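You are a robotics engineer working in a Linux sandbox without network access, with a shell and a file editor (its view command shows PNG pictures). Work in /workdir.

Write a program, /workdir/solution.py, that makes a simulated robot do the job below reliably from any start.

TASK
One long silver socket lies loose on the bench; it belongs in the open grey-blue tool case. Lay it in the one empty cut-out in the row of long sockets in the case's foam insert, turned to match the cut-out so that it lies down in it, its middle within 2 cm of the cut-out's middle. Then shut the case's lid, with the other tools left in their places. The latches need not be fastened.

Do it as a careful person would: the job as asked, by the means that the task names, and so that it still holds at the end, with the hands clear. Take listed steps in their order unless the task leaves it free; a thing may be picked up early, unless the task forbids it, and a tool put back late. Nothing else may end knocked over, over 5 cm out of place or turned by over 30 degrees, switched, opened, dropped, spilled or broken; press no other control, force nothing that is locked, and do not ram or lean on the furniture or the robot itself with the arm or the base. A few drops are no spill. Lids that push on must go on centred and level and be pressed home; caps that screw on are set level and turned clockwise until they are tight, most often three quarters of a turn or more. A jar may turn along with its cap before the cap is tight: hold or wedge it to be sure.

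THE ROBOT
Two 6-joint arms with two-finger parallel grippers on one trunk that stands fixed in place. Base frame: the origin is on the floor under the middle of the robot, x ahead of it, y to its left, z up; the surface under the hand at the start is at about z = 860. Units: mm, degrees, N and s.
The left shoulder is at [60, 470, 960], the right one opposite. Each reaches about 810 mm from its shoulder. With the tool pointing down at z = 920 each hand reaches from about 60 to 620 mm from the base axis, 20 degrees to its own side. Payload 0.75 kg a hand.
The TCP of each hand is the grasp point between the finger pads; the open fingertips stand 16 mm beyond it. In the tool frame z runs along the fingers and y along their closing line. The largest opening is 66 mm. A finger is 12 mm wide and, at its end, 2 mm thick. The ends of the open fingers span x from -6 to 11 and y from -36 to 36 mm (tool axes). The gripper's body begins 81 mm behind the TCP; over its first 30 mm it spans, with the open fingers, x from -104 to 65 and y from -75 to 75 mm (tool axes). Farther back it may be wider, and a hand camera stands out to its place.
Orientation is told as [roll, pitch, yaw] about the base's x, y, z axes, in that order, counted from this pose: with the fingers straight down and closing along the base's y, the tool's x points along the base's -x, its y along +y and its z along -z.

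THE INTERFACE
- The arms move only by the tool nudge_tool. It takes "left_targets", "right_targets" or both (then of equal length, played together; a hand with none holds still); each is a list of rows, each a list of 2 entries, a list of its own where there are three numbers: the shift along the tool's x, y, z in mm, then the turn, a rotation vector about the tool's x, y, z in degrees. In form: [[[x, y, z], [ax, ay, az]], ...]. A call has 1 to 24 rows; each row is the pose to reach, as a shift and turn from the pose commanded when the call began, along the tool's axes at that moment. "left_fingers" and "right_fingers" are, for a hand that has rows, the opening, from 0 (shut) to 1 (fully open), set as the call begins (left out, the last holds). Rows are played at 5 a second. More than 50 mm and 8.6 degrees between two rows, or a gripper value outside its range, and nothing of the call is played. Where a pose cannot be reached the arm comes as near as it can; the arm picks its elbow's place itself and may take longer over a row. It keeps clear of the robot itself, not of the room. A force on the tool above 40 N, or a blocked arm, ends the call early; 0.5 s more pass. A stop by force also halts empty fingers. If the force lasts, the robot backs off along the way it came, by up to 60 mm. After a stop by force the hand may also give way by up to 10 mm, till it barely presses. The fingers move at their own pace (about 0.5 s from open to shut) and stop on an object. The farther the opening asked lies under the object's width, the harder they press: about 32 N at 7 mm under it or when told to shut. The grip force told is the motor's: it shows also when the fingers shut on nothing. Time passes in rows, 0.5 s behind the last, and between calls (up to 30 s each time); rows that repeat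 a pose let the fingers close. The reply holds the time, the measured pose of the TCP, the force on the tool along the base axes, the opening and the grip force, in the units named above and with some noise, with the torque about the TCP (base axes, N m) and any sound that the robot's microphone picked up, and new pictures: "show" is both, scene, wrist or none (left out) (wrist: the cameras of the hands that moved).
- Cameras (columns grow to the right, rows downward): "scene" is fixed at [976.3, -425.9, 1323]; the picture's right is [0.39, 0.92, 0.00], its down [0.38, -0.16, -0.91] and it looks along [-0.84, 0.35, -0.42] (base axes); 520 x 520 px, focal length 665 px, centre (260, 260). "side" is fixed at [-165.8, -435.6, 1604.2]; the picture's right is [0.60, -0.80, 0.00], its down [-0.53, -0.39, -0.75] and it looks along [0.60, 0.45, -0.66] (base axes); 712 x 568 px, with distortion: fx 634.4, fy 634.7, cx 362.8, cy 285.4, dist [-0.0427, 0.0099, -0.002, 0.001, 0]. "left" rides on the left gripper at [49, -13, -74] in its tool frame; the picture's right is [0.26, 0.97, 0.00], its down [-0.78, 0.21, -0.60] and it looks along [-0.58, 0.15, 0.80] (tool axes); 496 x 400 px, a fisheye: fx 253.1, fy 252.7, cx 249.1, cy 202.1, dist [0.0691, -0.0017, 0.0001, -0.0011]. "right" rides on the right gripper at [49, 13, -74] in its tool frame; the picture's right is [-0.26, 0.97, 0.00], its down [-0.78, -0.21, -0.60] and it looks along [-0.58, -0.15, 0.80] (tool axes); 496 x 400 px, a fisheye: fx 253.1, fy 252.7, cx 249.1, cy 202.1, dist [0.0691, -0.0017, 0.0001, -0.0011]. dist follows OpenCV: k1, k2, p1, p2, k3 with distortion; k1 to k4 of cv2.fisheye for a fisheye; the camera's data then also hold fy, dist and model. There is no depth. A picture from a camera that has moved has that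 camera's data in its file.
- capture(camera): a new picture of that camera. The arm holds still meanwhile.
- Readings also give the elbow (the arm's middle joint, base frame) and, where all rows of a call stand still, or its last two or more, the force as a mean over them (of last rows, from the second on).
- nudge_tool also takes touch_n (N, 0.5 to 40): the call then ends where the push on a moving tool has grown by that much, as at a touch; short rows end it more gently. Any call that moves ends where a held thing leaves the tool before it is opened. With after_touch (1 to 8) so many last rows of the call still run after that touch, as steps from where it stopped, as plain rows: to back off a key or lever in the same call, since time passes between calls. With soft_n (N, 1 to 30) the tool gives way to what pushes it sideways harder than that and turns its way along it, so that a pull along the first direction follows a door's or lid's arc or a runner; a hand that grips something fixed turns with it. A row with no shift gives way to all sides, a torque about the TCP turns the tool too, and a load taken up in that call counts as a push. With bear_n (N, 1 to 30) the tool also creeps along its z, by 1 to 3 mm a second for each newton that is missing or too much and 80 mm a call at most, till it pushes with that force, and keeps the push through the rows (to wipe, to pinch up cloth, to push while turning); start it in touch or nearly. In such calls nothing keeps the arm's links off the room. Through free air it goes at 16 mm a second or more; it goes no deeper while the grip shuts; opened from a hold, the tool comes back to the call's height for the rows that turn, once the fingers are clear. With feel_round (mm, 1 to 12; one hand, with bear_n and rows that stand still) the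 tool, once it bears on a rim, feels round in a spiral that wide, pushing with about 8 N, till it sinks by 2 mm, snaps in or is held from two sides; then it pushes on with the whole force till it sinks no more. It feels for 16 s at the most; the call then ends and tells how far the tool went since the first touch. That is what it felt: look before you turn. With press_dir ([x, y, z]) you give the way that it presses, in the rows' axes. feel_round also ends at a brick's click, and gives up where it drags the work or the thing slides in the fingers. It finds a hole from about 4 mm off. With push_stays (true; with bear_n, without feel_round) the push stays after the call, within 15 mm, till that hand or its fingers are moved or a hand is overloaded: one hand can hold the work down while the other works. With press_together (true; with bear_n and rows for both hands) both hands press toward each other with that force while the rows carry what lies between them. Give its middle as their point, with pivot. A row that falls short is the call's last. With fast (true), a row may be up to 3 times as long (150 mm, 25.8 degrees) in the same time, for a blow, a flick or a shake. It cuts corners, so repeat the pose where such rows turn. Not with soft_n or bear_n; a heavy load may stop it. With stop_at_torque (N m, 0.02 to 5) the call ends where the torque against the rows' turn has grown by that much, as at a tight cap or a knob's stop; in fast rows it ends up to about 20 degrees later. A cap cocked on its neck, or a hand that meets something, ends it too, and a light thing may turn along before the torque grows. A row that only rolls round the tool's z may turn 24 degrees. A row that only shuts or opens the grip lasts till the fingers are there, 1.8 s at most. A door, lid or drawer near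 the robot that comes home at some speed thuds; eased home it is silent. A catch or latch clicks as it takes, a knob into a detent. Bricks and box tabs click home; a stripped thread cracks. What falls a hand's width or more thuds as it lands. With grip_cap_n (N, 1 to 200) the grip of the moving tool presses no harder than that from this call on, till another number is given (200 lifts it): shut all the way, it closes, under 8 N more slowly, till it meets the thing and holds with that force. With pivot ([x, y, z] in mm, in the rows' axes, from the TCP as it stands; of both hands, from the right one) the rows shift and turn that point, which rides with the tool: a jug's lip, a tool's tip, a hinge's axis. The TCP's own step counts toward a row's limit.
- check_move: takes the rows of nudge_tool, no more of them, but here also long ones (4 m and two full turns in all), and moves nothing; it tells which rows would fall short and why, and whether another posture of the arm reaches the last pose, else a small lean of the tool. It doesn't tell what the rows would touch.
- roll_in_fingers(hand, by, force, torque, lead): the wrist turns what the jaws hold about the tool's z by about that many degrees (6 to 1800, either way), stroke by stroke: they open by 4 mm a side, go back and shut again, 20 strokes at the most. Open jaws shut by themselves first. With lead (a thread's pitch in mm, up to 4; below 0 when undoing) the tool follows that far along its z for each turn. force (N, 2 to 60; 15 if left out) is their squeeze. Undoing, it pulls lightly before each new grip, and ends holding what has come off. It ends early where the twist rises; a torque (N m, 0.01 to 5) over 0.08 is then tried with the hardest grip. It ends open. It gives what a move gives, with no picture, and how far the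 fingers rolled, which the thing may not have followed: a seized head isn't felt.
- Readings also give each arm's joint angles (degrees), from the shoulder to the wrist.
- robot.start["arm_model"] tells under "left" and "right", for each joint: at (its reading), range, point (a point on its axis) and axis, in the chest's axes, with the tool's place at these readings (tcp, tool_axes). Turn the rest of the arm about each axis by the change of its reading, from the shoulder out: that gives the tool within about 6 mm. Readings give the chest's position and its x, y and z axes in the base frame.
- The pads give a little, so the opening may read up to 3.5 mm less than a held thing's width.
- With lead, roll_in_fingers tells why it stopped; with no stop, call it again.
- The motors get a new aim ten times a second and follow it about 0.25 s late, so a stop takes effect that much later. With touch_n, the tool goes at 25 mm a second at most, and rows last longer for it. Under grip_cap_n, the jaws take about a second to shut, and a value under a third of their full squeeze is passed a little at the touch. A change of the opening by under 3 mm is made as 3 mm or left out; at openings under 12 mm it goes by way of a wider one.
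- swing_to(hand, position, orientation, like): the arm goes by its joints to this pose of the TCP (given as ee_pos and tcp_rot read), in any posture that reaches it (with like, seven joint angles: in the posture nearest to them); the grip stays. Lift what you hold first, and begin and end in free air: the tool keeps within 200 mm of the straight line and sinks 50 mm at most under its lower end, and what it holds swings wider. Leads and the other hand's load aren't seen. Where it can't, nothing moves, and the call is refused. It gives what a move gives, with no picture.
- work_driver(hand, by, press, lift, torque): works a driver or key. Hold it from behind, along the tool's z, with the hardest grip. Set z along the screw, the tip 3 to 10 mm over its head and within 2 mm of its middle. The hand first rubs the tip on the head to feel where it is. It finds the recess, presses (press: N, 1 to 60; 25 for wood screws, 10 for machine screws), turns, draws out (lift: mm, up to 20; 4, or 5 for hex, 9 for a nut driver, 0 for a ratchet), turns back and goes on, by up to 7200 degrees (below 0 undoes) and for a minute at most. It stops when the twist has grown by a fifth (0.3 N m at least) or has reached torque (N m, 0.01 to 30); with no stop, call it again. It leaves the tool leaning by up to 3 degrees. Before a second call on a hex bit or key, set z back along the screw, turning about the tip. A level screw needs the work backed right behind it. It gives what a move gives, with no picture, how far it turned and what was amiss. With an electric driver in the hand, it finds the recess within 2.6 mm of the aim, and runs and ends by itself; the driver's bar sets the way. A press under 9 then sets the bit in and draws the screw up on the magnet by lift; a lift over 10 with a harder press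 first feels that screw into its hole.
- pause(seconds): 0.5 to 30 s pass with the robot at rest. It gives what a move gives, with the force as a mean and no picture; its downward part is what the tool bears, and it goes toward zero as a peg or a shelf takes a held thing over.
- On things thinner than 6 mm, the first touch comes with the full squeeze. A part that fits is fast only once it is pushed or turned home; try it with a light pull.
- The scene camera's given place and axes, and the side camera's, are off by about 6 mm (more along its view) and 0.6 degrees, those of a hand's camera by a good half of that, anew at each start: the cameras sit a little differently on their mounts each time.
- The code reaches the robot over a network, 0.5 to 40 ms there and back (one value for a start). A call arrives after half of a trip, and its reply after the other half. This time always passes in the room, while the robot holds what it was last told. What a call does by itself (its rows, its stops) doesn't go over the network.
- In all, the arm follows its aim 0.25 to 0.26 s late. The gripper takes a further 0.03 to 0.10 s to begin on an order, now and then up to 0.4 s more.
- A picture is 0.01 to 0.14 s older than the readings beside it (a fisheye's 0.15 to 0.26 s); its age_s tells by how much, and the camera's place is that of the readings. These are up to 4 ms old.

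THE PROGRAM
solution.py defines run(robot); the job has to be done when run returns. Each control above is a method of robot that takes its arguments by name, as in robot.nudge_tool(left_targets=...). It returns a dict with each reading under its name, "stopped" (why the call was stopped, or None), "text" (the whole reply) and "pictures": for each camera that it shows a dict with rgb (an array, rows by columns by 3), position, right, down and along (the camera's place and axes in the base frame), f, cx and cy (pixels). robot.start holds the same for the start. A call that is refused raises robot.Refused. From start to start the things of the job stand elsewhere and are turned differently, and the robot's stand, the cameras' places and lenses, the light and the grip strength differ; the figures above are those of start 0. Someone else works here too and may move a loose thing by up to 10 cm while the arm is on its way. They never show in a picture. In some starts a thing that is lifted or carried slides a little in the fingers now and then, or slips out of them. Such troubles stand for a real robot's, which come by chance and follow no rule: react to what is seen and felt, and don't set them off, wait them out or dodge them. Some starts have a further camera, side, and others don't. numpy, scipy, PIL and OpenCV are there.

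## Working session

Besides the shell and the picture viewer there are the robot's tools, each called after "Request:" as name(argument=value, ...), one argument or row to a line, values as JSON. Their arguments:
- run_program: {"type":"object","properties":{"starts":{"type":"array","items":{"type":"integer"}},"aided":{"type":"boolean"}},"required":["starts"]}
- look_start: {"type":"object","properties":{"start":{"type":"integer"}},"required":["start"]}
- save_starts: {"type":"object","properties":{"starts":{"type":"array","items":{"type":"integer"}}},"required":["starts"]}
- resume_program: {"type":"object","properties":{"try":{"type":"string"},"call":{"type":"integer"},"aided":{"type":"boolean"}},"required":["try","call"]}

Start 0 reads:
time_s: 0.0
left_ee_pos: [291.2, 21.3, 1079.7]
left_tcp_rot: [2.5, 1.3, -0.1]
left_ft_force: [-2.5, 3.5, -4.6]
left_wrist_torque: [0.33, 0.16, -0.01]
left_gripper_width: 66.0
left_grip_force: 0.1
left_joint angles: [62.7, 48.4, 0.0, 8.2, 0.1, 126.2, 62.6]
left_elbow: [181.1, 234.8, 1114.1]
right_ee_pos: [408.6, -381.1, 1099.9]
right_tcp_rot: [-0.3, 0.7, 0.0]
right_ft_force: [0.6, -0.3, 0.3]
right_wrist_torque: [0.0, 0.04, 0.04]
right_gripper_width: 66.0
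right_grip_force: 0.1
right_joint angles: [14.4, 1.1, 0.0, 81.1, -0.1, 98.6, 14.3]
right_elbow: [123.2, -454.1, 1258.9]
chest position: [0.1, 0.1, 959.8]
chest axes: [[1.0, -0.0002, 0.0], [0.0002, 1.0, 0.0], [0.0, 0.0, 1.0]]
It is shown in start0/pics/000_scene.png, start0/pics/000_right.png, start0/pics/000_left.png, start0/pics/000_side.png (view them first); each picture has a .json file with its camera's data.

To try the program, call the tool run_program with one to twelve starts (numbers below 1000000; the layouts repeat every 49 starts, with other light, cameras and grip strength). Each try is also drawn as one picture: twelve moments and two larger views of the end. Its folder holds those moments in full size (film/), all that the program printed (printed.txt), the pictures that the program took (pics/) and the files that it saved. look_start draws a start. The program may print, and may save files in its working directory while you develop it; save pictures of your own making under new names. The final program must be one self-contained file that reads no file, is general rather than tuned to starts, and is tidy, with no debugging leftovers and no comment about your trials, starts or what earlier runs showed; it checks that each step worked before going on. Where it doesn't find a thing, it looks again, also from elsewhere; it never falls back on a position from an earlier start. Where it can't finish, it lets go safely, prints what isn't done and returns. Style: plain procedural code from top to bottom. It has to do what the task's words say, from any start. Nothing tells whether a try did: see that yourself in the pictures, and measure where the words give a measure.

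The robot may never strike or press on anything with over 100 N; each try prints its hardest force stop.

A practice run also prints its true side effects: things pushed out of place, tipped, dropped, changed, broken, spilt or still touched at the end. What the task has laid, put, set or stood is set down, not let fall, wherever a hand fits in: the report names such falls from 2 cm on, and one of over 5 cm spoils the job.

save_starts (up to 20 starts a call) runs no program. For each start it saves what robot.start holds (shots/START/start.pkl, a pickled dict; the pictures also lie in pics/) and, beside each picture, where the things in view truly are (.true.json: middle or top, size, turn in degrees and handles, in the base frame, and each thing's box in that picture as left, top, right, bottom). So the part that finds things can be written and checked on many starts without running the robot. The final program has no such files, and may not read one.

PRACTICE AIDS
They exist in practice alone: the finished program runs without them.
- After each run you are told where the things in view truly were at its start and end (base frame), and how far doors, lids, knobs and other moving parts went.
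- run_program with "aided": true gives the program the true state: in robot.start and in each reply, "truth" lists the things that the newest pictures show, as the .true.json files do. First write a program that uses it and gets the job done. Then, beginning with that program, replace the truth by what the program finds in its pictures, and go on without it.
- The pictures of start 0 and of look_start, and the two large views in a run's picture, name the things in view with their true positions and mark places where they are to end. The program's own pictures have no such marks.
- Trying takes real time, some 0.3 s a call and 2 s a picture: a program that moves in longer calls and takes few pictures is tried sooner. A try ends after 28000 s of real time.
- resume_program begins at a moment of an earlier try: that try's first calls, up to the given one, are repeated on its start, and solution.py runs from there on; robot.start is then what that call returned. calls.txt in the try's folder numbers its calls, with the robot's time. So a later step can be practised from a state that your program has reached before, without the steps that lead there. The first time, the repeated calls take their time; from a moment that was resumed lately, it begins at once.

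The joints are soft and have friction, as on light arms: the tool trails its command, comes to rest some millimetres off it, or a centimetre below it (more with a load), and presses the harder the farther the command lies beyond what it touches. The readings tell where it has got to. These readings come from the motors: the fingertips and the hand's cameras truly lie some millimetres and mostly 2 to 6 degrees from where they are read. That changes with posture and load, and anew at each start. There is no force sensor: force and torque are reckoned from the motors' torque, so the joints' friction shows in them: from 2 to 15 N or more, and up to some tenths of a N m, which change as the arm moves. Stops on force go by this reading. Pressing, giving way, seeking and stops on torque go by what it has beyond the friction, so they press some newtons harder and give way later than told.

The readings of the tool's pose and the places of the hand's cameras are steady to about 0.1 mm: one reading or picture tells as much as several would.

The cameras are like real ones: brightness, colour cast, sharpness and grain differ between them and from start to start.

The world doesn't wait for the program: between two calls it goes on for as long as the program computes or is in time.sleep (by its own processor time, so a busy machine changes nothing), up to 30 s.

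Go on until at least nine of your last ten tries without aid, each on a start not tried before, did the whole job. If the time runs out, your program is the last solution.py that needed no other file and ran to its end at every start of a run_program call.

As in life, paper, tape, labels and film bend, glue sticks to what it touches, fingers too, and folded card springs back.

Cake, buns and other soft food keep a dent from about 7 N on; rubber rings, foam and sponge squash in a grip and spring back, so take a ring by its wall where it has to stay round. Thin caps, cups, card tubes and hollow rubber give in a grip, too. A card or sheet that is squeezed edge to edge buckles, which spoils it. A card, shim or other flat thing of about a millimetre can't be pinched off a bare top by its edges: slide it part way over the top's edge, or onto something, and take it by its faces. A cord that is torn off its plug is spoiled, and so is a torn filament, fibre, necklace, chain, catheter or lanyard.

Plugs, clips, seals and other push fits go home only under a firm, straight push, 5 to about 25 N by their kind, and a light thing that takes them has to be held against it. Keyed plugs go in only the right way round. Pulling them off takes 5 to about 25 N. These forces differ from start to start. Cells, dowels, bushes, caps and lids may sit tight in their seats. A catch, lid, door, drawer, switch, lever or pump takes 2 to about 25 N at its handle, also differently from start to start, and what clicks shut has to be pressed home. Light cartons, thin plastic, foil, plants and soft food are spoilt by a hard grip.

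```bash
cd /workdir; ls -laR . | head -50; cat start0/pics/*.json
```

```text
.:
total 16
drwxr-xr-x  4 agent agent 4096 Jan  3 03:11 .
drwxr-xr-x 22 root  root  4096 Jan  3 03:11 ..
drwxr-xr-x  2 agent agent 4096 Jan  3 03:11 pics
drwxr-xr-x  3 agent agent 4096 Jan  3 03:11 start0

./pics:
total 8
drwxr-xr-x 2 agent agent 4096 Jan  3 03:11 .
drwxr-xr-x 4 agent agent 4096 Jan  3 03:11 ..

./start0:
total 12
drwxr-xr-x 3 agent agent 4096 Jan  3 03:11 .
drwxr-xr-x 4 agent agent 4096 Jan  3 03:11 ..
drwxr-xr-x 2 agent agent 4096 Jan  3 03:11 pics

./start0/pics:
total 1520
drwxr-xr-x 2 agent agent   4096 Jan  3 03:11 .
drwxr-xr-x 3 agent agent   4096 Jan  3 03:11 ..
-rw-r--r-- 1 agent agent    267 Jan  1  1970 000_left.json
-rw-r--r-- 1 agent agent 288263 Jan  1  1970 000_left.png
-rw-r--r-- 1 agent agent    273 Jan  1  1970 000_right.json
-rw-r--r-- 1 agent agent 296171 Jan  1  1970 000_right.png
-rw-r--r-- 1 agent agent    194 Jan  1  1970 000_scene.json
-rw-r--r-- 1 agent agent 412876 Jan  1  1970 000_scene.png
-rw-r--r-- 1 agent agent    275 Jan  1  1970 000_side.json
-rw-r--r-- 1 agent agent 524956 Jan  1  1970 000_side.png
{"position": [245.3, 5.3, 1154.6], "right": [-0.2539, 0.966, 0.0483], "down": [0.79, 0.1782, 0.5866], "along": [0.558, 0.1872, -0.8084], "f": 253.1, "cx": 249.1, "cy": 202.1, "fy": 252.7, "dist": [0.0691, -0.0017, 0.0001, -0.0011], "model": "fisheye", "age_s": 0.219}{"position": [361.0, -368.4, 1173.3], "right": [0.2549, 0.9669, -0.0073], "down": [0.7832, -0.202, 0.588], "along": [0.567, -0.1556, -0.8088], "f": 253.1, "cx": 249.1, "cy": 202.1, "fy": 252.7, "dist": [0.0691, -0.0017, 0.0001, -0.0011], "model": "fisheye", "age_s": 0.162}{"position": [976.3, -425.9, 1323.0], "right": [0.3864, 0.9223, 0.0], "down": [0.383, -0.1605, -0.9097], "along": [-0.839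, 0.3515, -0.4153], "f": 665.0, "cx": 260.0, "cy": 260.0, "age_s": 0.055}{"position": [-165.8, -435.6, 1604.2], "right": [0.6006, -0.7995, 0.0], "down": [-0.5255, -0.3948, -0.7536], "along": [0.6026, 0.4527, -0.6573], "f": 634.4, "cx": 362.8, "cy": 285.4, "fy": 634.7, "dist": [-0.0427, 0.0099, -0.002, 0.001, 0], "model": "radial", "age_s": 0.059}
```

View /workdir/start0/pics/000_scene.png

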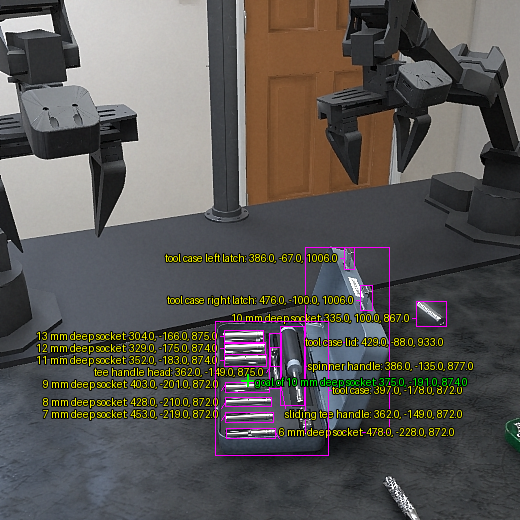

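View /workdir/start0/pics/000_side.png

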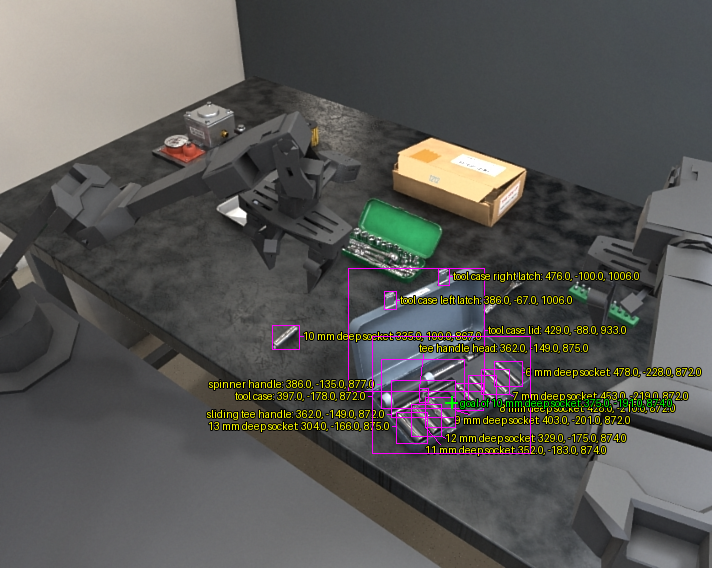

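View /workdir/start0/pics/000_left.png

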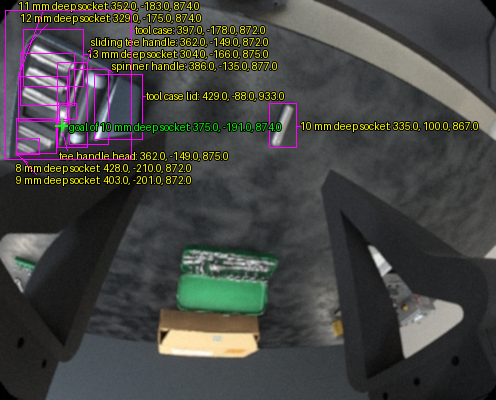

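View /workdir/start0/pics/000_right.png

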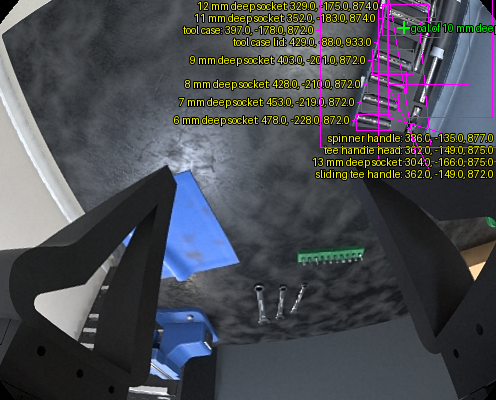

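Request:
save_starts(
  starts=[0,1,2,3,4,5,6,7,8,9,10,11,12,13,14,15,16,17,18,19],
)

```text
shots/0: start.pkl, pics/000_scene.true.json, pics/000_right.true.json, pics/000_left.true.json, pics/000_side.true.json
shots/1: start.pkl, pics/000_scene.true.json, pics/000_right.true.json, pics/000_left.true.json, pics/000_side.true.json
shots/2: start.pkl, pics/000_scene.true.json, pics/000_right.true.json, pics/000_left.true.json, pics/000_side.true.json
shots/3: start.pkl, pics/000_scene.true.json, pics/000_right.true.json, pics/000_left.true.json, pics/000_side.true.json
shots/4: start.pkl, pics/000_scene.true.json, pics/000_right.true.json, pics/000_left.true.json, pics/000_side.true.json
shots/5: start.pkl, pics/000_scene.true.json, pics/000_right.true.json, pics/000_left.true.json, pics/000_side.true.json
shots/6: start.pkl, pics/000_scene.true.json, pics/000_right.true.json, pics/000_left.true.json, pics/000_side.true.json
shots/7: start.pkl, pics/000_scene.true.json, pics/000_right.true.json, pics/000_left.true.json, pics/000_side.true.json
shots/8: start.pkl, pics/000_scene.true.json, pics/000_right.true.json, pics/000_left.true.json, pics/000_side.true.json
shots/9: start.pkl, pics/000_scene.true.json, pics/000_right.true.json, pics/000_left.true.json, pics/000_side.true.json
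shots/10: start.pkl, pics/000_scene.true.json, pics/000_right.true.json, pics/000_left.true.json, pics/000_side.true.json
shots/11: start.pkl, pics/000_scene.true.json, pics/000_right.true.json, pics/000_left.true.json, pics/000_side.true.json
shots/12: start.pkl, pics/000_scene.true.json, pics/000_right.true.json, pics/000_left.true.json, pics/000_side.true.json
shots/13: start.pkl, pics/000_scene.true.json, pics/000_right.true.json, pics/000_left.true.json, pics/000_side.true.json
shots/14: start.pkl, pics/000_scene.true.json, pics/000_right.true.json, pics/000_left.true.json, pics/000_side.true.json
shots/15: start.pkl, pics/000_scene.true.json, pics/000_right.true.json, pics/000_left.true.json, pics/000_side.true.json
shots/16: start.pkl, pics/000_scene.true.json, pics/000_right.true.json, pics/000_left.true.json, pics/000_side.true.json
shots/17: start.pkl, pics/000_scene.true.json, pics/000_right.true.json, pics/000_left.true.json, pics/000_side.true.json
shots/18: start.pkl, pics/000_scene.true.json, pics/000_right.true.json, pics/000_left.true.json, pics/000_side.true.json
shots/19: start.pkl, pics/000_scene.true.json, pics/000_right.true.json, pics/000_left.true.json, pics/000_side.true.json
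```

```bash
cd /workdir; ls -R shots | head -40; nproc; free -g; python3 -c "import cv2,scipy,numpy;print(cv2.__version__,scipy.__version__,numpy.__version__)"; pip list 2>/dev/null | head -80
```

```text
shots:
0
1
10
11
12
13
14
15
16
17
18
19
2
3
4
5
6
7
8
9

shots/0:
pics
start.pkl

shots/0/pics:
000_left.json
000_left.png
000_left.true.json
000_right.json
000_right.png
000_right.true.json
000_scene.json
000_scene.png
000_scene.true.json
000_side.json
000_side.png
000_side.true.json

2
               total        used        free      shared  buff/cache   available
Mem:               3           0           3           0           0           3
Swap:              0           0           0
4.12.0 1.16.1 2.3.5
```

```bash
cd /workdir; cat shots/0/pics/000_scene.true.json; echo; python3 -c "
import pickle,pprint
s=pickle.load(open('shots/0/start.pkl','rb'))
for k,v in s.items():
    if k=='pictures':
        for c,p in v.items(): print(c,{a:(b if a!='rgb' else b.shape) for a,b in p.items()})
    else: print(k); pprint.pprint(v,width=200)
"
```

```text
{"time_s": 0.0, "things": [{"name": "10 mm deep socket", "centre": [335.0, 100.0, 867.0], "size": [14.0, 14.0, 50.0], "yaw": -90.0, "tilt": 90, "foot_top_z": [859.0, 875.0], "box": [416, 301, 446, 326]}, {"name": "tool case foam", "top": [398.0, -176.0, 874.0], "size": [200.0, 96.0], "yaw": -20.0}, {"name": "tool case lid", "centre": [429.0, -88.0, 933.0], "handles": [[428.0, -93.0, 994.0]], "moves": "turns", "axis": [-0.94, 0.33, 0.0], "pivot": [417.0, -122.0, 883.0], "now": 105.0, "shut_open": [0.0, 105.0], "box": [305, 247, 389, 432]}, {"name": "tool case left latch", "centre": [386.0, -67.0, 1006.0], "handles": [[387.0, -64.0, 1013.0]], "moves": "turns", "axis": [-0.94, 0.33, 0.0], "pivot": [385.0, -70.0, 993.0], "now":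 80.0, "shut_open": [0.0, 80.0], "box": [344, 247, 354, 269]}, {"name": "tool case right latch", "centre": [476.0, -100.0, 1006.0], "handles": [[477.0, -96.0, 1013.0]], "moves": "turns", "axis": [-0.94, 0.33, 0.0], "pivot": [475.0, -102.0, 993.0], "now": 80.0, "shut_open": [0.0, 80.0], "box": [360, 285, 372, 310]}, {"name": "spinner handle", "centre": [386.0, -135.0, 877.0], "size": [22.0, 22.0, 150.0], "yaw": -109.0, "tilt": 90, "foot_top_z": [864.0, 889.0], "box": [280, 326, 304, 405]}, {"name": "tee handle head", "centre": [362.0, -149.0, 875.0], "handles": [[362.0, -149.0, 872.0]], "moves": "slides", "axis": [0.94, -0.33, 0.0], "now": -0.0, "shut_open": [0.0, 47.0], "box": [270, 347, 280, 366]}, {"name": "13 mm deep socket", "centre": [304.0, -166.0, 875.0], "size": [18.0, 18.0, 50.0], "yaw": -20.0, "tilt": 90, "foot_top_z": [865.0, 885.0], "box": [224, 330, 263, 343]}, {"name": "sliding tee handle", "centre": [362.0, -149.0, 872.0], "size": [114.0, 6.0, 6.0], "yaw": -20.0, "tilt": 0, "foot_top_z": [869.0, 875.0], "box": [269, 333, 281, 388]}, {"name": "12 mm deep socket", "centre": [329.0, -175.0, 874.0], "size": [16.0, 16.0, 50.0], "yaw": -20.0, "tilt": 90, "foot_top_z": [865.0, 884.0], "box": [224, 342, 265, 354]}, {"name": "7 mm deep socket", "centre": [453.0, -219.0, 872.0], "size": [12.0, 12.0, 50.0], "yaw": -19.0, "tilt": 90, "foot_top_z": [865.0, 878.0], "box": [225, 412, 273, 422]}, {"name": "6 mm deep socket", "centre": [478.0, -228.0, 872.0], "size": [12.0, 12.0, 50.0], "yaw": -19.0, "tilt": 90, "foot_top_z": [865.0, 879.0], "box": [226, 428, 275, 438]}, {"name": "8 mm deep socket", "centre": [428.0, -210.0, 872.0], "size": [12.0, 12.0, 50.0], "yaw": -20.0, "tilt": 90, "foot_top_z": [865.0, 879.0], "box": [225, 397, 271, 406]}, {"name": "9 mm deep socket",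 "centre": [403.0, -201.0, 872.0], "size": [13.0, 13.0, 50.0], "yaw": -20.0, "tilt": 90, "foot_top_z": [865.0, 880.0], "box": [225, 382, 269, 392]}, {"name": "11 mm deep socket", "centre": [352.0, -183.0, 874.0], "size": [15.0, 15.0, 50.0], "yaw": -20.0, "tilt": 90, "foot_top_z": [865.0, 882.0], "box": [224, 354, 266, 366]}, {"name": "tool case", "centre": [397.0, -178.0, 872.0], "size": [224.0, 114.0, 25.0], "yaw": -20.0, "tilt": 0, "foot_top_z": [860.0, 885.0], "box": [215, 321, 328, 455]}]}
stopped
None
text
('time_s: 0.0\n'
 'left_ee_pos: [291.2, 21.3, 1079.7]\n'
 'left_tcp_rot: [2.5, 1.3, -0.1]\n'
 'left_ft_force: [-2.5, 3.5, -4.6]\n'
 'left_wrist_torque: [0.33, 0.16, -0.01]\n'
 'left_gripper_width: 66.0\n'
 'left_grip_force: 0.1\n'
 'left_joint angles: [62.7, 48.4, 0.0, 8.2, 0.1, 126.2, 62.6]\n'
 'left_elbow: [181.1, 234.8, 1114.1]\n'
 'right_ee_pos: [408.6, -381.1, 1099.9]\n'
 'right_tcp_rot: [-0.3, 0.7, 0.0]\n'
 'right_ft_force: [0.6, -0.3, 0.3]\n'
 'right_wrist_torque: [0.0, 0.04, 0.04]\n'
 'right_gripper_width: 66.0\n'
 'right_grip_force: 0.1\n'
 'right_joint angles: [14.4, 1.1, 0.0, 81.1, -0.1, 98.6, 14.3]\n'
 'right_elbow: [123.2, -454.1, 1258.9]\n'
 'chest position: [0.1, 0.1, 959.8]\n'
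 'chest axes: [[1.0, -0.0002, 0.0], [0.0002, 1.0, 0.0], [0.0, 0.0, 1.0]]')
time_s
0.0
left_ee_pos
[291.2, 21.3, 1079.7]
left_tcp_rot
[2.5, 1.3, -0.1]
left_ft_force
[-2.5, 3.5, -4.6]
left_wrist_torque
[0.33, 0.16, -0.01]
left_gripper_width
66.0
left_grip_force
0.1
left_joint angles
[62.7, 48.4, 0.0, 8.2, 0.1, 126.2, 62.6]
left_elbow
[181.1, 234.8, 1114.1]
right_ee_pos
[408.6, -381.1, 1099.9]
right_tcp_rot
[-0.3, 0.7, 0.0]
right_ft_force
[0.6, -0.3, 0.3]
right_wrist_torque
[0.0, 0.04, 0.04]
right_gripper_width
66.0
right_grip_force
0.1
right_joint angles
[14.4, 1.1, 0.0, 81.1, -0.1, 98.6, 14.3]
right_elbow
[123.2, -454.1, 1258.9]
chest position
[0.1, 0.1, 959.8]
chest axes
[[1.0, -0.0002, 0.0], [0.0002, 1.0, 0.0], [0.0, 0.0, 1.0]]
scene {'position': array([ 976.3, -425.9, 1323. ]), 'right': array([0.3864, 0.9223, 0.    ]), 'down': array([ 0.383 , -0.1605, -0.9097]), 'along': array([-0.839 ,  0.3515, -0.4153]), 'f': 665.0, 'cx': 260.0, 'cy': 260.0, 'age_s': 0.055, 'rgb': (520, 520, 3)}
right {'position': array([ 361. , -368.4, 1173.3]), 'right': array([ 0.2549,  0.9669, -0.0073]), 'down': array([ 0.7832, -0.202 ,  0.588 ]), 'along': array([ 0.567 , -0.1556, -0.8088]), 'f': 253.1, 'cx': 249.1, 'cy': 202.1, 'fy': 252.7, 'dist': array([ 0.0691, -0.0017,  0.0001, -0.0011]), 'model': 'fisheye', 'age_s': 0.162, 'rgb': (400, 496, 3)}
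left {'position': array([ 245.3,    5.3, 1154.6]), 'right': array([-0.2539,  0.966 ,  0.0483]), 'down': array([0.79  , 0.1782, 0.5866]), 'along': array([ 0.558 ,  0.1872, -0.8084]), 'f': 253.1, 'cx': 249.1, 'cy': 202.1, 'fy': 252.7, 'dist': array([ 0.0691, -0.0017,  0.0001, -0.0011]), 'model': 'fisheye', 'age_s': 0.219, 'rgb': (400, 496, 3)}
side {'position': array([-165.8, -435.6, 1604.2]), 'right': array([ 0.6006, -0.7995,  0.    ]), 'down': array([-0.5255, -0.3948, -0.7536]), 'along': array([ 0.6026,  0.4527, -0.6573]), 'f': 634.4, 'cx': 362.8, 'cy': 285.4, 'fy': 634.7, 'dist': array([-0.0427,  0.0099, -0.002 ,  0.001 ,  0.    ]), 'model': 'radial', 'age_s': 0.059, 'rgb': (568, 712, 3)}
arm_model
{'left': {'at': [62.72, 48.44, 0.0, 8.25, 0.08, 126.17, 62.6],
          'axis': [[0.0, 0.0, -1.0], [0.8888, 0.4583, 0.0], [0.0, 0.0, 0.0], [0.8888, 0.4583, 0.0], [-0.383, 0.7427, -0.5492], [0.8891, 0.4576, -0.0012], [0.0238, -0.0437, 0.9988]],
          'point': [[60.0, 470.0, -48.0], [60.0, 470.0, 0.0], [60.0, 470.0, 0.0], [181.0, 235.4, 154.5], [257.6, 86.8, 264.3], [295.9, 12.6, 319.2], [293.4, 17.1, 214.6]],
          'range': [[-175.0, 175.0], [-104.0, 70.0], [0.0, 0.0], [2.0, 178.0], [-175.0, 175.0], [-105.0, 126.0], [-175.0, 175.0]],
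          'slides': [False, False, False, False, False, False, False],
          'tcp': [291.2, 21.3, 119.7],
          'tool_axes': [[-0.9997, 0.0016, 0.0231], [0.0026, 0.999, 0.0437], [-0.023, 0.0437, -0.9988]]},
 'right': {'at': [14.35, 1.07, 0.0, 81.14, -0.06, 98.56, 14.25],
           'axis': [[0.0, 0.0, 1.0], [-0.2479, 0.9688, 0.0], [0.0, 0.0, 0.0], [-0.2479, 0.9688, 0.0], [0.9598, 0.2456, 0.1357], [-0.2477, 0.9688, -0.0011], [-0.0126, -0.0044, -0.9999]],
           'point': [[60.0, -470.0, -48.1], [60.0, -470.0, 0.0], [60.0, -470.0, 0.0], [123.1, -453.9, 298.8], [315.0, -404.7, 326.0], [411.0, -380.2, 339.5], [409.7, -380.6, 234.8]],
           'range': [[-175.0, 175.0], [-104.0, 70.0], [0.0, 0.0], [2.0, 178.0], [-175.0, 175.0], [-105.0, 126.0], [-175.0, 175.0]],
           'slides': [False, False, False, False, False, False, False],
           'tcp': [408.6, -381.1, 139.8],
           'tool_axes': [[-0.9999, -0.0007, 0.0118], [-0.0008, 1.0, -0.0044], [-0.0118, -0.0044, -0.9999]]}}
```

Request:
save_starts(
  starts=[20,21,22,23,24,25,26,27,28,29,30,31,32,33,34],
)

```text
shots/20: start.pkl, pics/000_scene.true.json, pics/000_right.true.json, pics/000_left.true.json, pics/000_side.true.json
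shots/21: start.pkl, pics/000_scene.true.json, pics/000_right.true.json, pics/000_left.true.json, pics/000_side.true.json
shots/22: start.pkl, pics/000_scene.true.json, pics/000_right.true.json, pics/000_left.true.json, pics/000_side.true.json
shots/23: start.pkl, pics/000_scene.true.json, pics/000_right.true.json, pics/000_left.true.json, pics/000_side.true.json
shots/24: start.pkl, pics/000_scene.true.json, pics/000_right.true.json, pics/000_left.true.json, pics/000_side.true.json
shots/25: start.pkl, pics/000_scene.true.json, pics/000_right.true.json, pics/000_left.true.json, pics/000_side.true.json
shots/26: start.pkl, pics/000_scene.true.json, pics/000_right.true.json, pics/000_left.true.json, pics/000_side.true.json
shots/27: start.pkl, pics/000_scene.true.json, pics/000_right.true.json, pics/000_left.true.json, pics/000_side.true.json
shots/28: start.pkl, pics/000_scene.true.json, pics/000_right.true.json, pics/000_left.true.json, pics/000_side.true.json
shots/29: start.pkl, pics/000_scene.true.json, pics/000_right.true.json, pics/000_left.true.json, pics/000_side.true.json
shots/30: start.pkl, pics/000_scene.true.json, pics/000_right.true.json, pics/000_left.true.json, pics/000_side.true.json
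shots/31: start.pkl, pics/000_scene.true.json, pics/000_right.true.json, pics/000_left.true.json, pics/000_side.true.json
shots/32: start.pkl, pics/000_scene.true.json, pics/000_right.true.json, pics/000_left.true.json, pics/000_side.true.json
shots/33: start.pkl, pics/000_scene.true.json, pics/000_right.true.json, pics/000_left.true.json, pics/000_side.true.json
shots/34: start.pkl, pics/000_scene.true.json, pics/000_right.true.json, pics/000_left.true.json, pics/000_side.true.json
```

```bash
cd /workdir; cat > summ.py <<'E'
import json,glob,pickle,sys,os
import numpy as np
def truth(s):
    T={}
    for f in glob.glob(f'shots/{s}/pics/*.true.json'):
        for t in json.load(open(f))['things']:
            T[t['name']]=t
    return T
if __name__=='__main__':
  for s in sorted(int(x) for x in os.listdir('shots')):
    T=truth(s); st=pickle.load(open(f'shots/{s}/start.pkl','rb'))
    c=T['tool case']; l=T['tool case lid']
    socks={k:v for k,v in T.items() if 'deep socket' in k}
    loose=[(k,v) for k,v in socks.items() if np.hypot(*(np.array(v['centre'][:2])-c['centre'][:2]))>110]
    print(s,'case',c['centre'],c['yaw'],c['size'],'lid',l['now'],l['shut_open'],'n',len(socks),[(k[:5],v['centre'],v['yaw'],v['size'][0]) for k,v in loose], 'L',st['left_ee_pos'],'R',st['right_ee_pos'],list(st['pictures']).count('side'))
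    oth=[k for k in T if 'deep socket' not in k and k not in ('tool case','tool case lid','tool case foam','tool case left latch','tool case right latch','spinner handle','tee handle head','sliding tee handle')]
    if oth: print('    ',oth)
E
python3 summ.py
```

```text
0 case [397.0, -178.0, 872.0] -20.0 [224.0, 114.0, 25.0] lid 105.0 [0.0, 105.0] n 8 [('10 mm', [335.0, 100.0, 867.0], -90.0, 14.0)] L [291.2, 21.3, 1079.7] R [408.6, -381.1, 1099.9] 1
1 case [335.0, -240.0, 872.0] -34.0 [224.0, 114.0, 25.0] lid 105.0 [0.0, 105.0] n 8 [('10 mm', [335.0, 50.0, 867.0], -90.0, 14.0)] L [300.3, 470.6, 1158.0] R [298.4, -379.2, 1184.4] 1
     ['universal joint']
2 case [429.0, -308.0, 872.0] -110.0 [224.0, 114.0, 25.0] lid 105.0 [0.0, 105.0] n 7 [('10 mm', [335.0, 50.0, 867.0], -90.0, 14.0)] L [300.6, 469.8, 1157.7] R [252.3, -334.5, 1176.0] 1
     ['universal joint tip', 'universal joint']
3 case [395.0, -90.0, 872.0] -13.0 [224.0, 114.0, 25.0] lid 105.0 [0.0, 105.0] n 8 [('10 mm', [335.0, 100.0, 867.0], -90.0, 14.0)] L [279.3, 79.4, 1098.8] R [296.3, -194.0, 1128.5] 1
4 case [371.0, -54.0, 872.0] -19.0 [224.0, 114.0, 25.0] lid 105.0 [0.0, 105.0] n 8 [('10 mm', [335.0, 150.0, 867.0], -90.0, 14.0)] L [262.0, 126.4, 1099.2] R [258.0, -131.8, 1099.6] 1
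5 case [394.0, -165.0, 872.0] -46.0 [224.0, 114.0, 25.0] lid 105.0 [0.0, 105.0] n 8 [('10 mm', [335.0, 200.0, 867.0], -90.0, 14.0)] L [280.8, 73.4, 1098.6] R [289.3, -205.0, 1139.7] 1
6 case [441.0, -278.0, 872.0] -52.0 [224.0, 114.0, 25.0] lid 105.0 [0.0, 105.0] n 8 [('10 mm', [335.0, 100.0, 867.0], -90.0, 14.0)] L [396.7, 469.2, 1133.3] R [345.2, -355.3, 1137.0] 1
7 case [414.0, -6.0, 872.0] -91.0 [224.0, 114.0, 25.0] lid 105.0 [0.0, 105.0] n 8 [('10 mm', [335.0, 150.0, 867.0], -90.0, 14.0)] L [313.5, 166.3, 1126.1] R [270.9, -104.4, 1099.3] 1
     ['universal joint tip', 'universal joint']
8 case [336.0, -188.0, 872.0] -38.0 [224.0, 114.0, 25.0] lid 105.0 [0.0, 105.0] n 8 [('10 mm', [335.0, 150.0, 867.0], -90.0, 14.0)] L [300.3, 469.9, 1152.9] R [282.4, -215.0, 1155.5] 1
9 case [473.0, -225.0, 872.0] -31.0 [224.0, 114.0, 25.0] lid 105.0 [0.0, 105.0] n 8 [('10 mm', [385.0, 50.0, 867.0], -90.0, 14.0)] L [396.0, 470.6, 1095.0] R [417.5, -434.0, 1099.8] 1
     ['parts tray']
10 case [333.0, -266.0, 872.0] -48.0 [224.0, 114.0, 25.0] lid 105.0 [0.0, 105.0] n 8 [('10 mm', [335.0, 50.0, 867.0], -90.0, 14.0)] L [300.6, 470.4, 1157.2] R [290.8, -301.5, 1178.6] 1
11 case [422.0, -320.0, 872.0] -28.0 [224.0, 114.0, 25.0] lid 105.0 [0.0, 105.0] n 8 [('10 mm', [385.0, 50.0, 867.0], -90.0, 14.0)] L [300.3, 470.3, 1157.8] R [229.9, -349.4, 1212.2] 1
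12 case [440.0, -203.0, 872.0] -70.0 [224.0, 114.0, 25.0] lid 105.0 [0.0, 105.0] n 8 [('10 mm', [335.0, 150.0, 867.0], -90.0, 14.0)] L [289.5, 25.4, 1097.1] R [341.3, -241.5, 1099.6] 1
13 case [347.0, -276.0, 872.0] -130.0 [224.0, 114.0, 25.0] lid 105.0 [0.0, 105.0] n 6 [('10 mm', [335.0, 50.0, 867.0], -90.0, 14.0)] L [300.5, 469.5, 1157.5] R [303.8, -340.8, 1193.8] 1
     ['universal joint', 'universal joint tip']
14 case [452.0, -227.0, 872.0] -121.0 [224.0, 114.0, 25.0] lid 105.0 [0.0, 105.0] n 6 [('10 mm', [335.0, 50.0, 867.0], -90.0, 14.0)] L [396.3, 470.4, 1130.2] R [372.5, -388.8, 1132.8] 1
     ['universal joint tip', 'universal joint', 'parts tray']
15 case [348.0, -215.0, 872.0] -112.0 [224.0, 114.0, 25.0] lid 105.0 [0.0, 105.0] n 6 [('10 mm', [335.0, 100.0, 867.0], -90.0, 14.0)] L [396.5, 470.2, 1097.1] R [331.7, -332.5, 1101.0] 1
     ['universal joint tip', 'universal joint']
16 case [424.0, -100.0, 872.0] -155.0 [224.0, 114.0, 25.0] lid 105.0 [0.0, 105.0] n 6 [('10 mm', [335.0, 100.0, 867.0], -90.0, 14.0)] L [283.2, 64.2, 1098.0] R [310.0, -171.0, 1099.6] 1
     ['universal joint tip', 'universal joint cross', 'universal joint']
17 case [372.0, -264.0, 872.0] -159.0 [224.0, 114.0, 25.0] lid 105.0 [0.0, 105.0] n 5 [('10 mm', [335.0, 100.0, 867.0], -90.0, 14.0)] L [396.2, 469.6, 1095.6] R [337.7, -345.6, 1100.1] 1
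     ['universal joint', 'universal joint cross', 'universal joint tip']
18 case [470.0, -44.0, 872.0] -25.0 [224.0, 114.0, 25.0] lid 105.0 [0.0, 105.0] n 8 [('10 mm', [385.0, 100.0, 867.0], -90.0, 14.0)] L [270.3, 106.2, 1099.3] R [264.3, -120.0, 1099.6] 1
19 case [359.0, -80.0, 872.0] -81.0 [224.0, 114.0, 25.0] lid 105.0 [0.0, 105.0] n 7 [('10 mm', [335.0, 150.0, 867.0], -90.0, 14.0)] L [266.4, 116.2, 1099.3] R [315.7, -162.0, 1099.8] 1
     ['universal joint', 'universal joint tip']
20 case [410.0, 27.0, 872.0] -164.0 [224.0, 114.0, 25.0] lid 105.0 [0.0, 105.0] n 7 [('10 mm', [335.0, 150.0, 867.0], -90.0, 14.0)] L [313.8, 165.6, 1100.3] R [280.9, -72.4, 1098.2] 1
     ['universal joint tip', 'universal joint cross', 'universal joint']
21 case [418.0, -142.0, 872.0] -98.0 [224.0, 114.0, 25.0] lid 105.0 [0.0, 105.0] n 8 [('10 mm', [385.0, 100.0, 867.0], -90.0, 14.0)] L [279.9, 77.3, 1098.5] R [324.3, -265.0, 1100.6] 1
     ['universal joint tip', 'universal joint']
22 case [320.0, -160.0, 872.0] -95.0 [224.0, 114.0, 25.0] lid 105.0 [0.0, 105.0] n 6 [('10 mm', [335.0, 50.0, 867.0], -90.0, 14.0)] L [288.9, 29.6, 1097.6] R [306.6, -284.9, 1172.7] 1
     ['universal joint tip', 'universal joint cross']
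23 case [427.0, -248.0, 872.0] -79.0 [224.0, 114.0, 25.0] lid 105.0 [0.0, 105.0] n 6 [('10 mm', [335.0, 50.0, 867.0], -90.0, 14.0)] L [395.8, 470.8, 1095.8] R [335.3, -432.6, 1100.5] 1
     ['universal joint tip', 'universal joint', 'parts tray', 'stop bracket']Traceback (most recent call last):
  File "/workdir/summ.py", line 12, in <module>
    c=T['tool case']; l=T['tool case lid']
      ~^^^^^^^^^^^^^
KeyError: 'tool case'
```

```bash
cd /workdir; cat > mont.py <<'E'
import pickle,sys,cv2,numpy as np
cam=sys.argv[1]; ss=[int(x) for x in sys.argv[3:]]
ims=[]
for s in ss:
    st=pickle.load(open(f'shots/{s}/start.pkl','rb'))
    if cam not in st['pictures']: continue
    im=st['pictures'][cam]['rgb'][:,:,::-1].copy()
    cv2.putText(im,str(s),(5,25),0,0.9,(0,255,255),2)
    ims.append(im)
h=max(i.shape[0] for i in ims); w=max(i.shape[1] for i in ims)
ims=[cv2.copyMakeBorder(i,0,h-i.shape[0],0,w-i.shape[1],0) for i in ims]
n=4 if len(ims)>9 else 3
while len(ims)%n: ims.append(np.zeros_like(ims[0]))
cv2.imwrite(sys.argv[2],np.vstack([np.hstack(ims[i:i+n]) for i in range(0,len(ims),n)]))
E
mkdir -p v; python3 mont.py scene v/m1.png 0 1 2 3 4 5 6 7 8 9 10 11;  python3 mont.py scene v/m2.png 12 13 14 15 16 17 18 19 20 21 22 23
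```

```text
(no output)
```

View /workdir/v/m1.png

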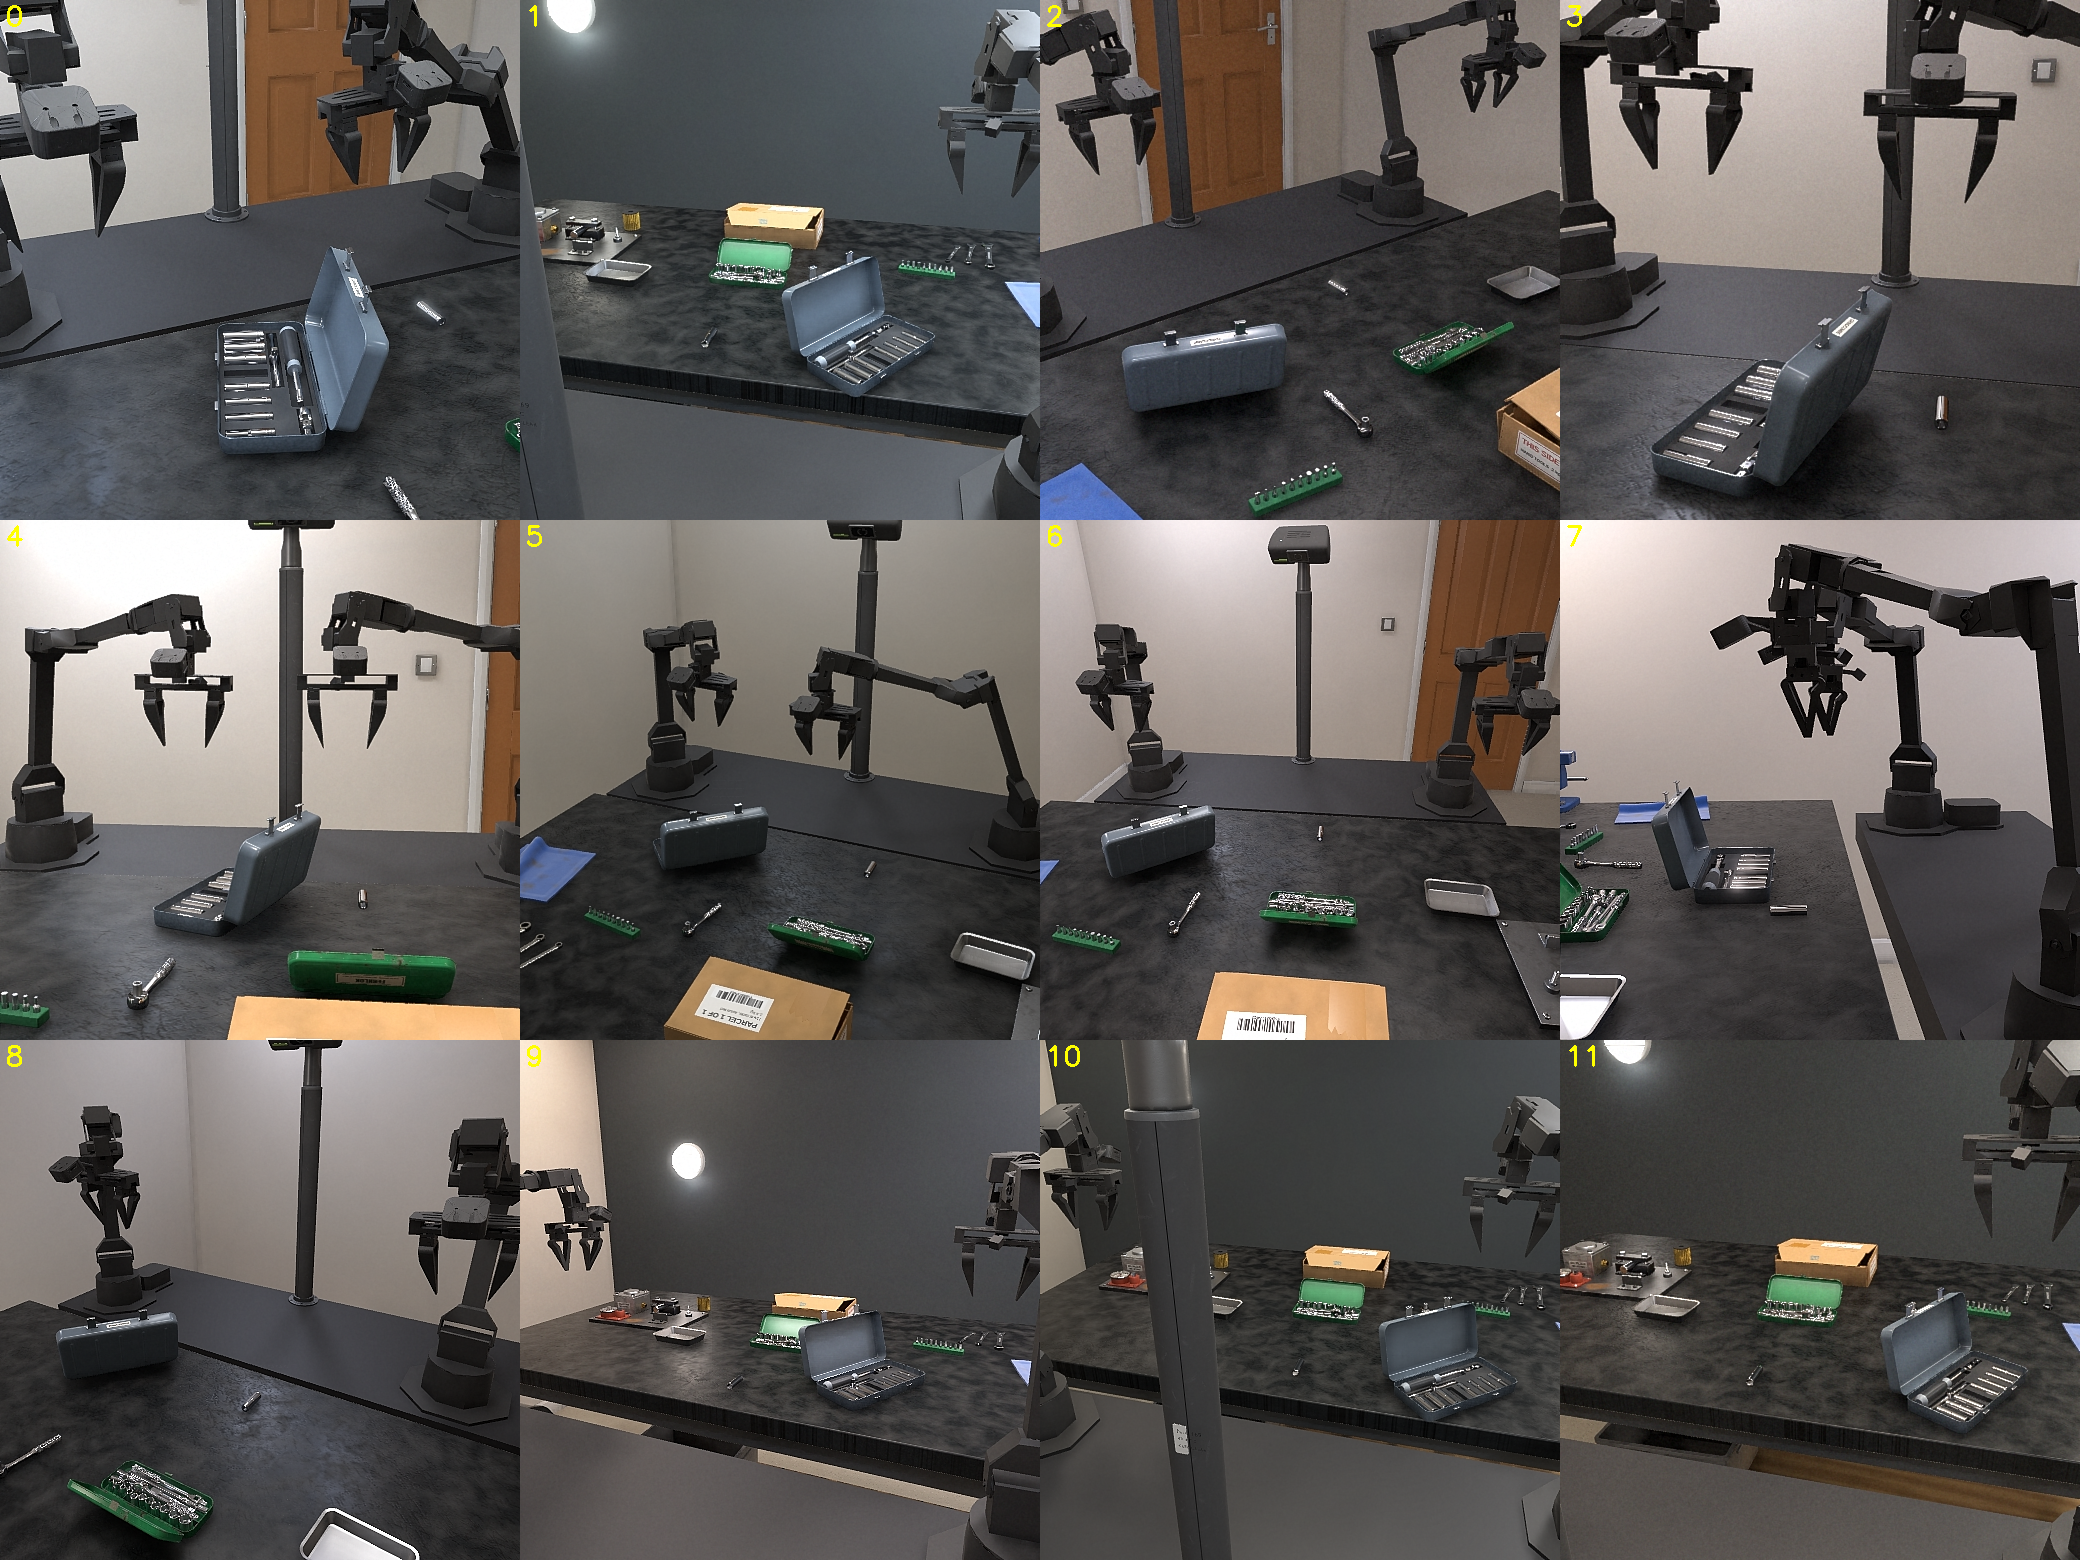

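```bash
cd /workdir; sed -i "s/    c=T\['tool case'\]; l=T\['tool case lid'\]/    if 'tool case' not in T: print(s,T.get('tool case lid'),T.get('10 mm deep socket'),list(T)); continue\n    c=T['tool case']; l=T['tool case lid']/" summ.py; python3 summ.py | tail -22; python3 mont.py right v/m3.png 0 1 2 3 4 5 6 7 8 9 10 11;  python3 mont.py left v/m4.png 0 1 2 3 4 5 6 7 8 9 10 11
```

```text
     ['universal joint tip', 'universal joint']
22 case [320.0, -160.0, 872.0] -95.0 [224.0, 114.0, 25.0] lid 105.0 [0.0, 105.0] n 6 [('10 mm', [335.0, 50.0, 867.0], -90.0, 14.0)] L [288.9, 29.6, 1097.6] R [306.6, -284.9, 1172.7] 1
     ['universal joint tip', 'universal joint cross']
23 case [427.0, -248.0, 872.0] -79.0 [224.0, 114.0, 25.0] lid 105.0 [0.0, 105.0] n 6 [('10 mm', [335.0, 50.0, 867.0], -90.0, 14.0)] L [395.8, 470.8, 1095.8] R [335.3, -432.6, 1100.5] 1
     ['universal joint tip', 'universal joint', 'parts tray', 'stop bracket']
24 {'name': 'tool case lid', 'centre': [425.0, -181.0, 933.0], 'handles': [[421.0, -180.0, 994.0]], 'moves': 'turns', 'axis': [0.19, 0.98, 0.0], 'pivot': [391.0, -174.0, 883.0], 'now': 105.0, 'shut_open': [0.0, 105.0], 'box': [-1, 100, 163, 241]} {'name': '10 mm deep socket', 'centre': [335.0, 100.0, 867.0], 'size': [14.0, 14.0, 50.0], 'yaw': -90.0, 'tilt': 90, 'foot_top_z': [859.0, 875.0], 'box': [287, 100, 310, 141]} ['10 mm deep socket', 'tool case foam', 'tool case lid', 'tool case right latch', 'tool case left latch', 'universal joint tip', '13 mm deep socket', 'universal joint cross', 'universal joint', '12 mm deep socket', '6 mm deep socket', '7 mm deep socket', '11 mm deep socket', 'tee handle head', 'sliding tee handle', 'spinner handle']
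25 case [502.0, -288.0, 872.0] -17.0 [224.0, 114.0, 25.0] lid 105.0 [0.0, 105.0] n 7 [('10 mm', [385.0, 100.0, 867.0], -90.0, 14.0)] L [396.1, 469.2, 1095.9] R [363.5, -427.2, 1099.9] 1
     ['parts tray']
26 case [391.0, -185.0, 872.0] -61.0 [224.0, 114.0, 25.0] lid 105.0 [0.0, 105.0] n 6 [('10 mm', [335.0, 100.0, 867.0], -90.0, 14.0)] L [396.5, 469.8, 1095.2] R [352.4, -349.0, 1100.3] 1
     ['universal joint tip', 'universal joint', 'parts tray']
27 case [396.0, -199.0, 872.0] -53.0 [224.0, 114.0, 25.0] lid 105.0 [0.0, 105.0] n 8 [('10 mm', [335.0, 100.0, 867.0], -90.0, 14.0)] L [288.7, 34.7, 1098.5] R [328.2, -259.7, 1100.2] 1
28 case [462.0, -161.0, 872.0] -75.0 [224.0, 114.0, 25.0] lid 105.0 [0.0, 105.0] n 8 [('10 mm', [335.0, 150.0, 867.0], -90.0, 14.0)] L [283.2, 62.5, 1098.4] R [299.0, -190.5, 1100.0] 1
29 case [401.0, -13.0, 872.0] -33.0 [224.0, 114.0, 25.0] lid 105.0 [0.0, 105.0] n 8 [('10 mm', [385.0, 150.0, 867.0], -90.0, 14.0)] L [303.9, 182.4, 1099.3] R [268.3, -110.7, 1099.8] 1
30 case [327.0, -106.0, 872.0] -81.0 [224.0, 114.0, 25.0] lid 105.0 [0.0, 105.0] n 8 [('10 mm', [335.0, 150.0, 867.0], -90.0, 14.0)] L [276.6, 90.2, 1121.0] R [259.5, -130.3, 1134.4] 1
31 case [319.0, -45.0, 872.0] -109.0 [224.0, 114.0, 25.0] lid 105.0 [0.0, 105.0] n 8 [('10 mm', [335.0, 150.0, 867.0], -90.0, 14.0)] L [258.9, 131.5, 1099.2] R [259.5, -130.5, 1099.6] 1
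     ['universal joint tip', 'universal joint cross', 'universal joint']
32 case [389.0, -110.0, 872.0] -91.0 [224.0, 114.0, 25.0] lid 105.0 [0.0, 105.0] n 8 [('10 mm', [335.0, 100.0, 867.0], -90.0, 14.0)] L [284.3, 60.5, 1098.8] R [314.4, -164.6, 1099.0] 1
     ['universal joint', 'universal joint tip']
33 case [295.0, -174.0, 872.0] -83.0 [224.0, 114.0, 25.0] lid 105.0 [0.0, 105.0] n 6 [('10 mm', [335.0, 100.0, 867.0], -90.0, 14.0)] L [299.8, 470.0, 1150.8] R [308.8, -282.3, 1155.9] 1
     ['universal joint tip', 'universal joint cross', 'universal joint']
34 case [383.0, -193.0, 872.0] -148.0 [224.0, 114.0, 25.0] lid 105.0 [0.0, 105.0] n 8 [('10 mm', [335.0, 150.0, 867.0], -90.0, 14.0)] L [286.5, 47.2, 1099.1] R [304.5, -287.8, 1179.9] 1
     ['universal joint tip', 'universal joint cross', 'universal joint']
```

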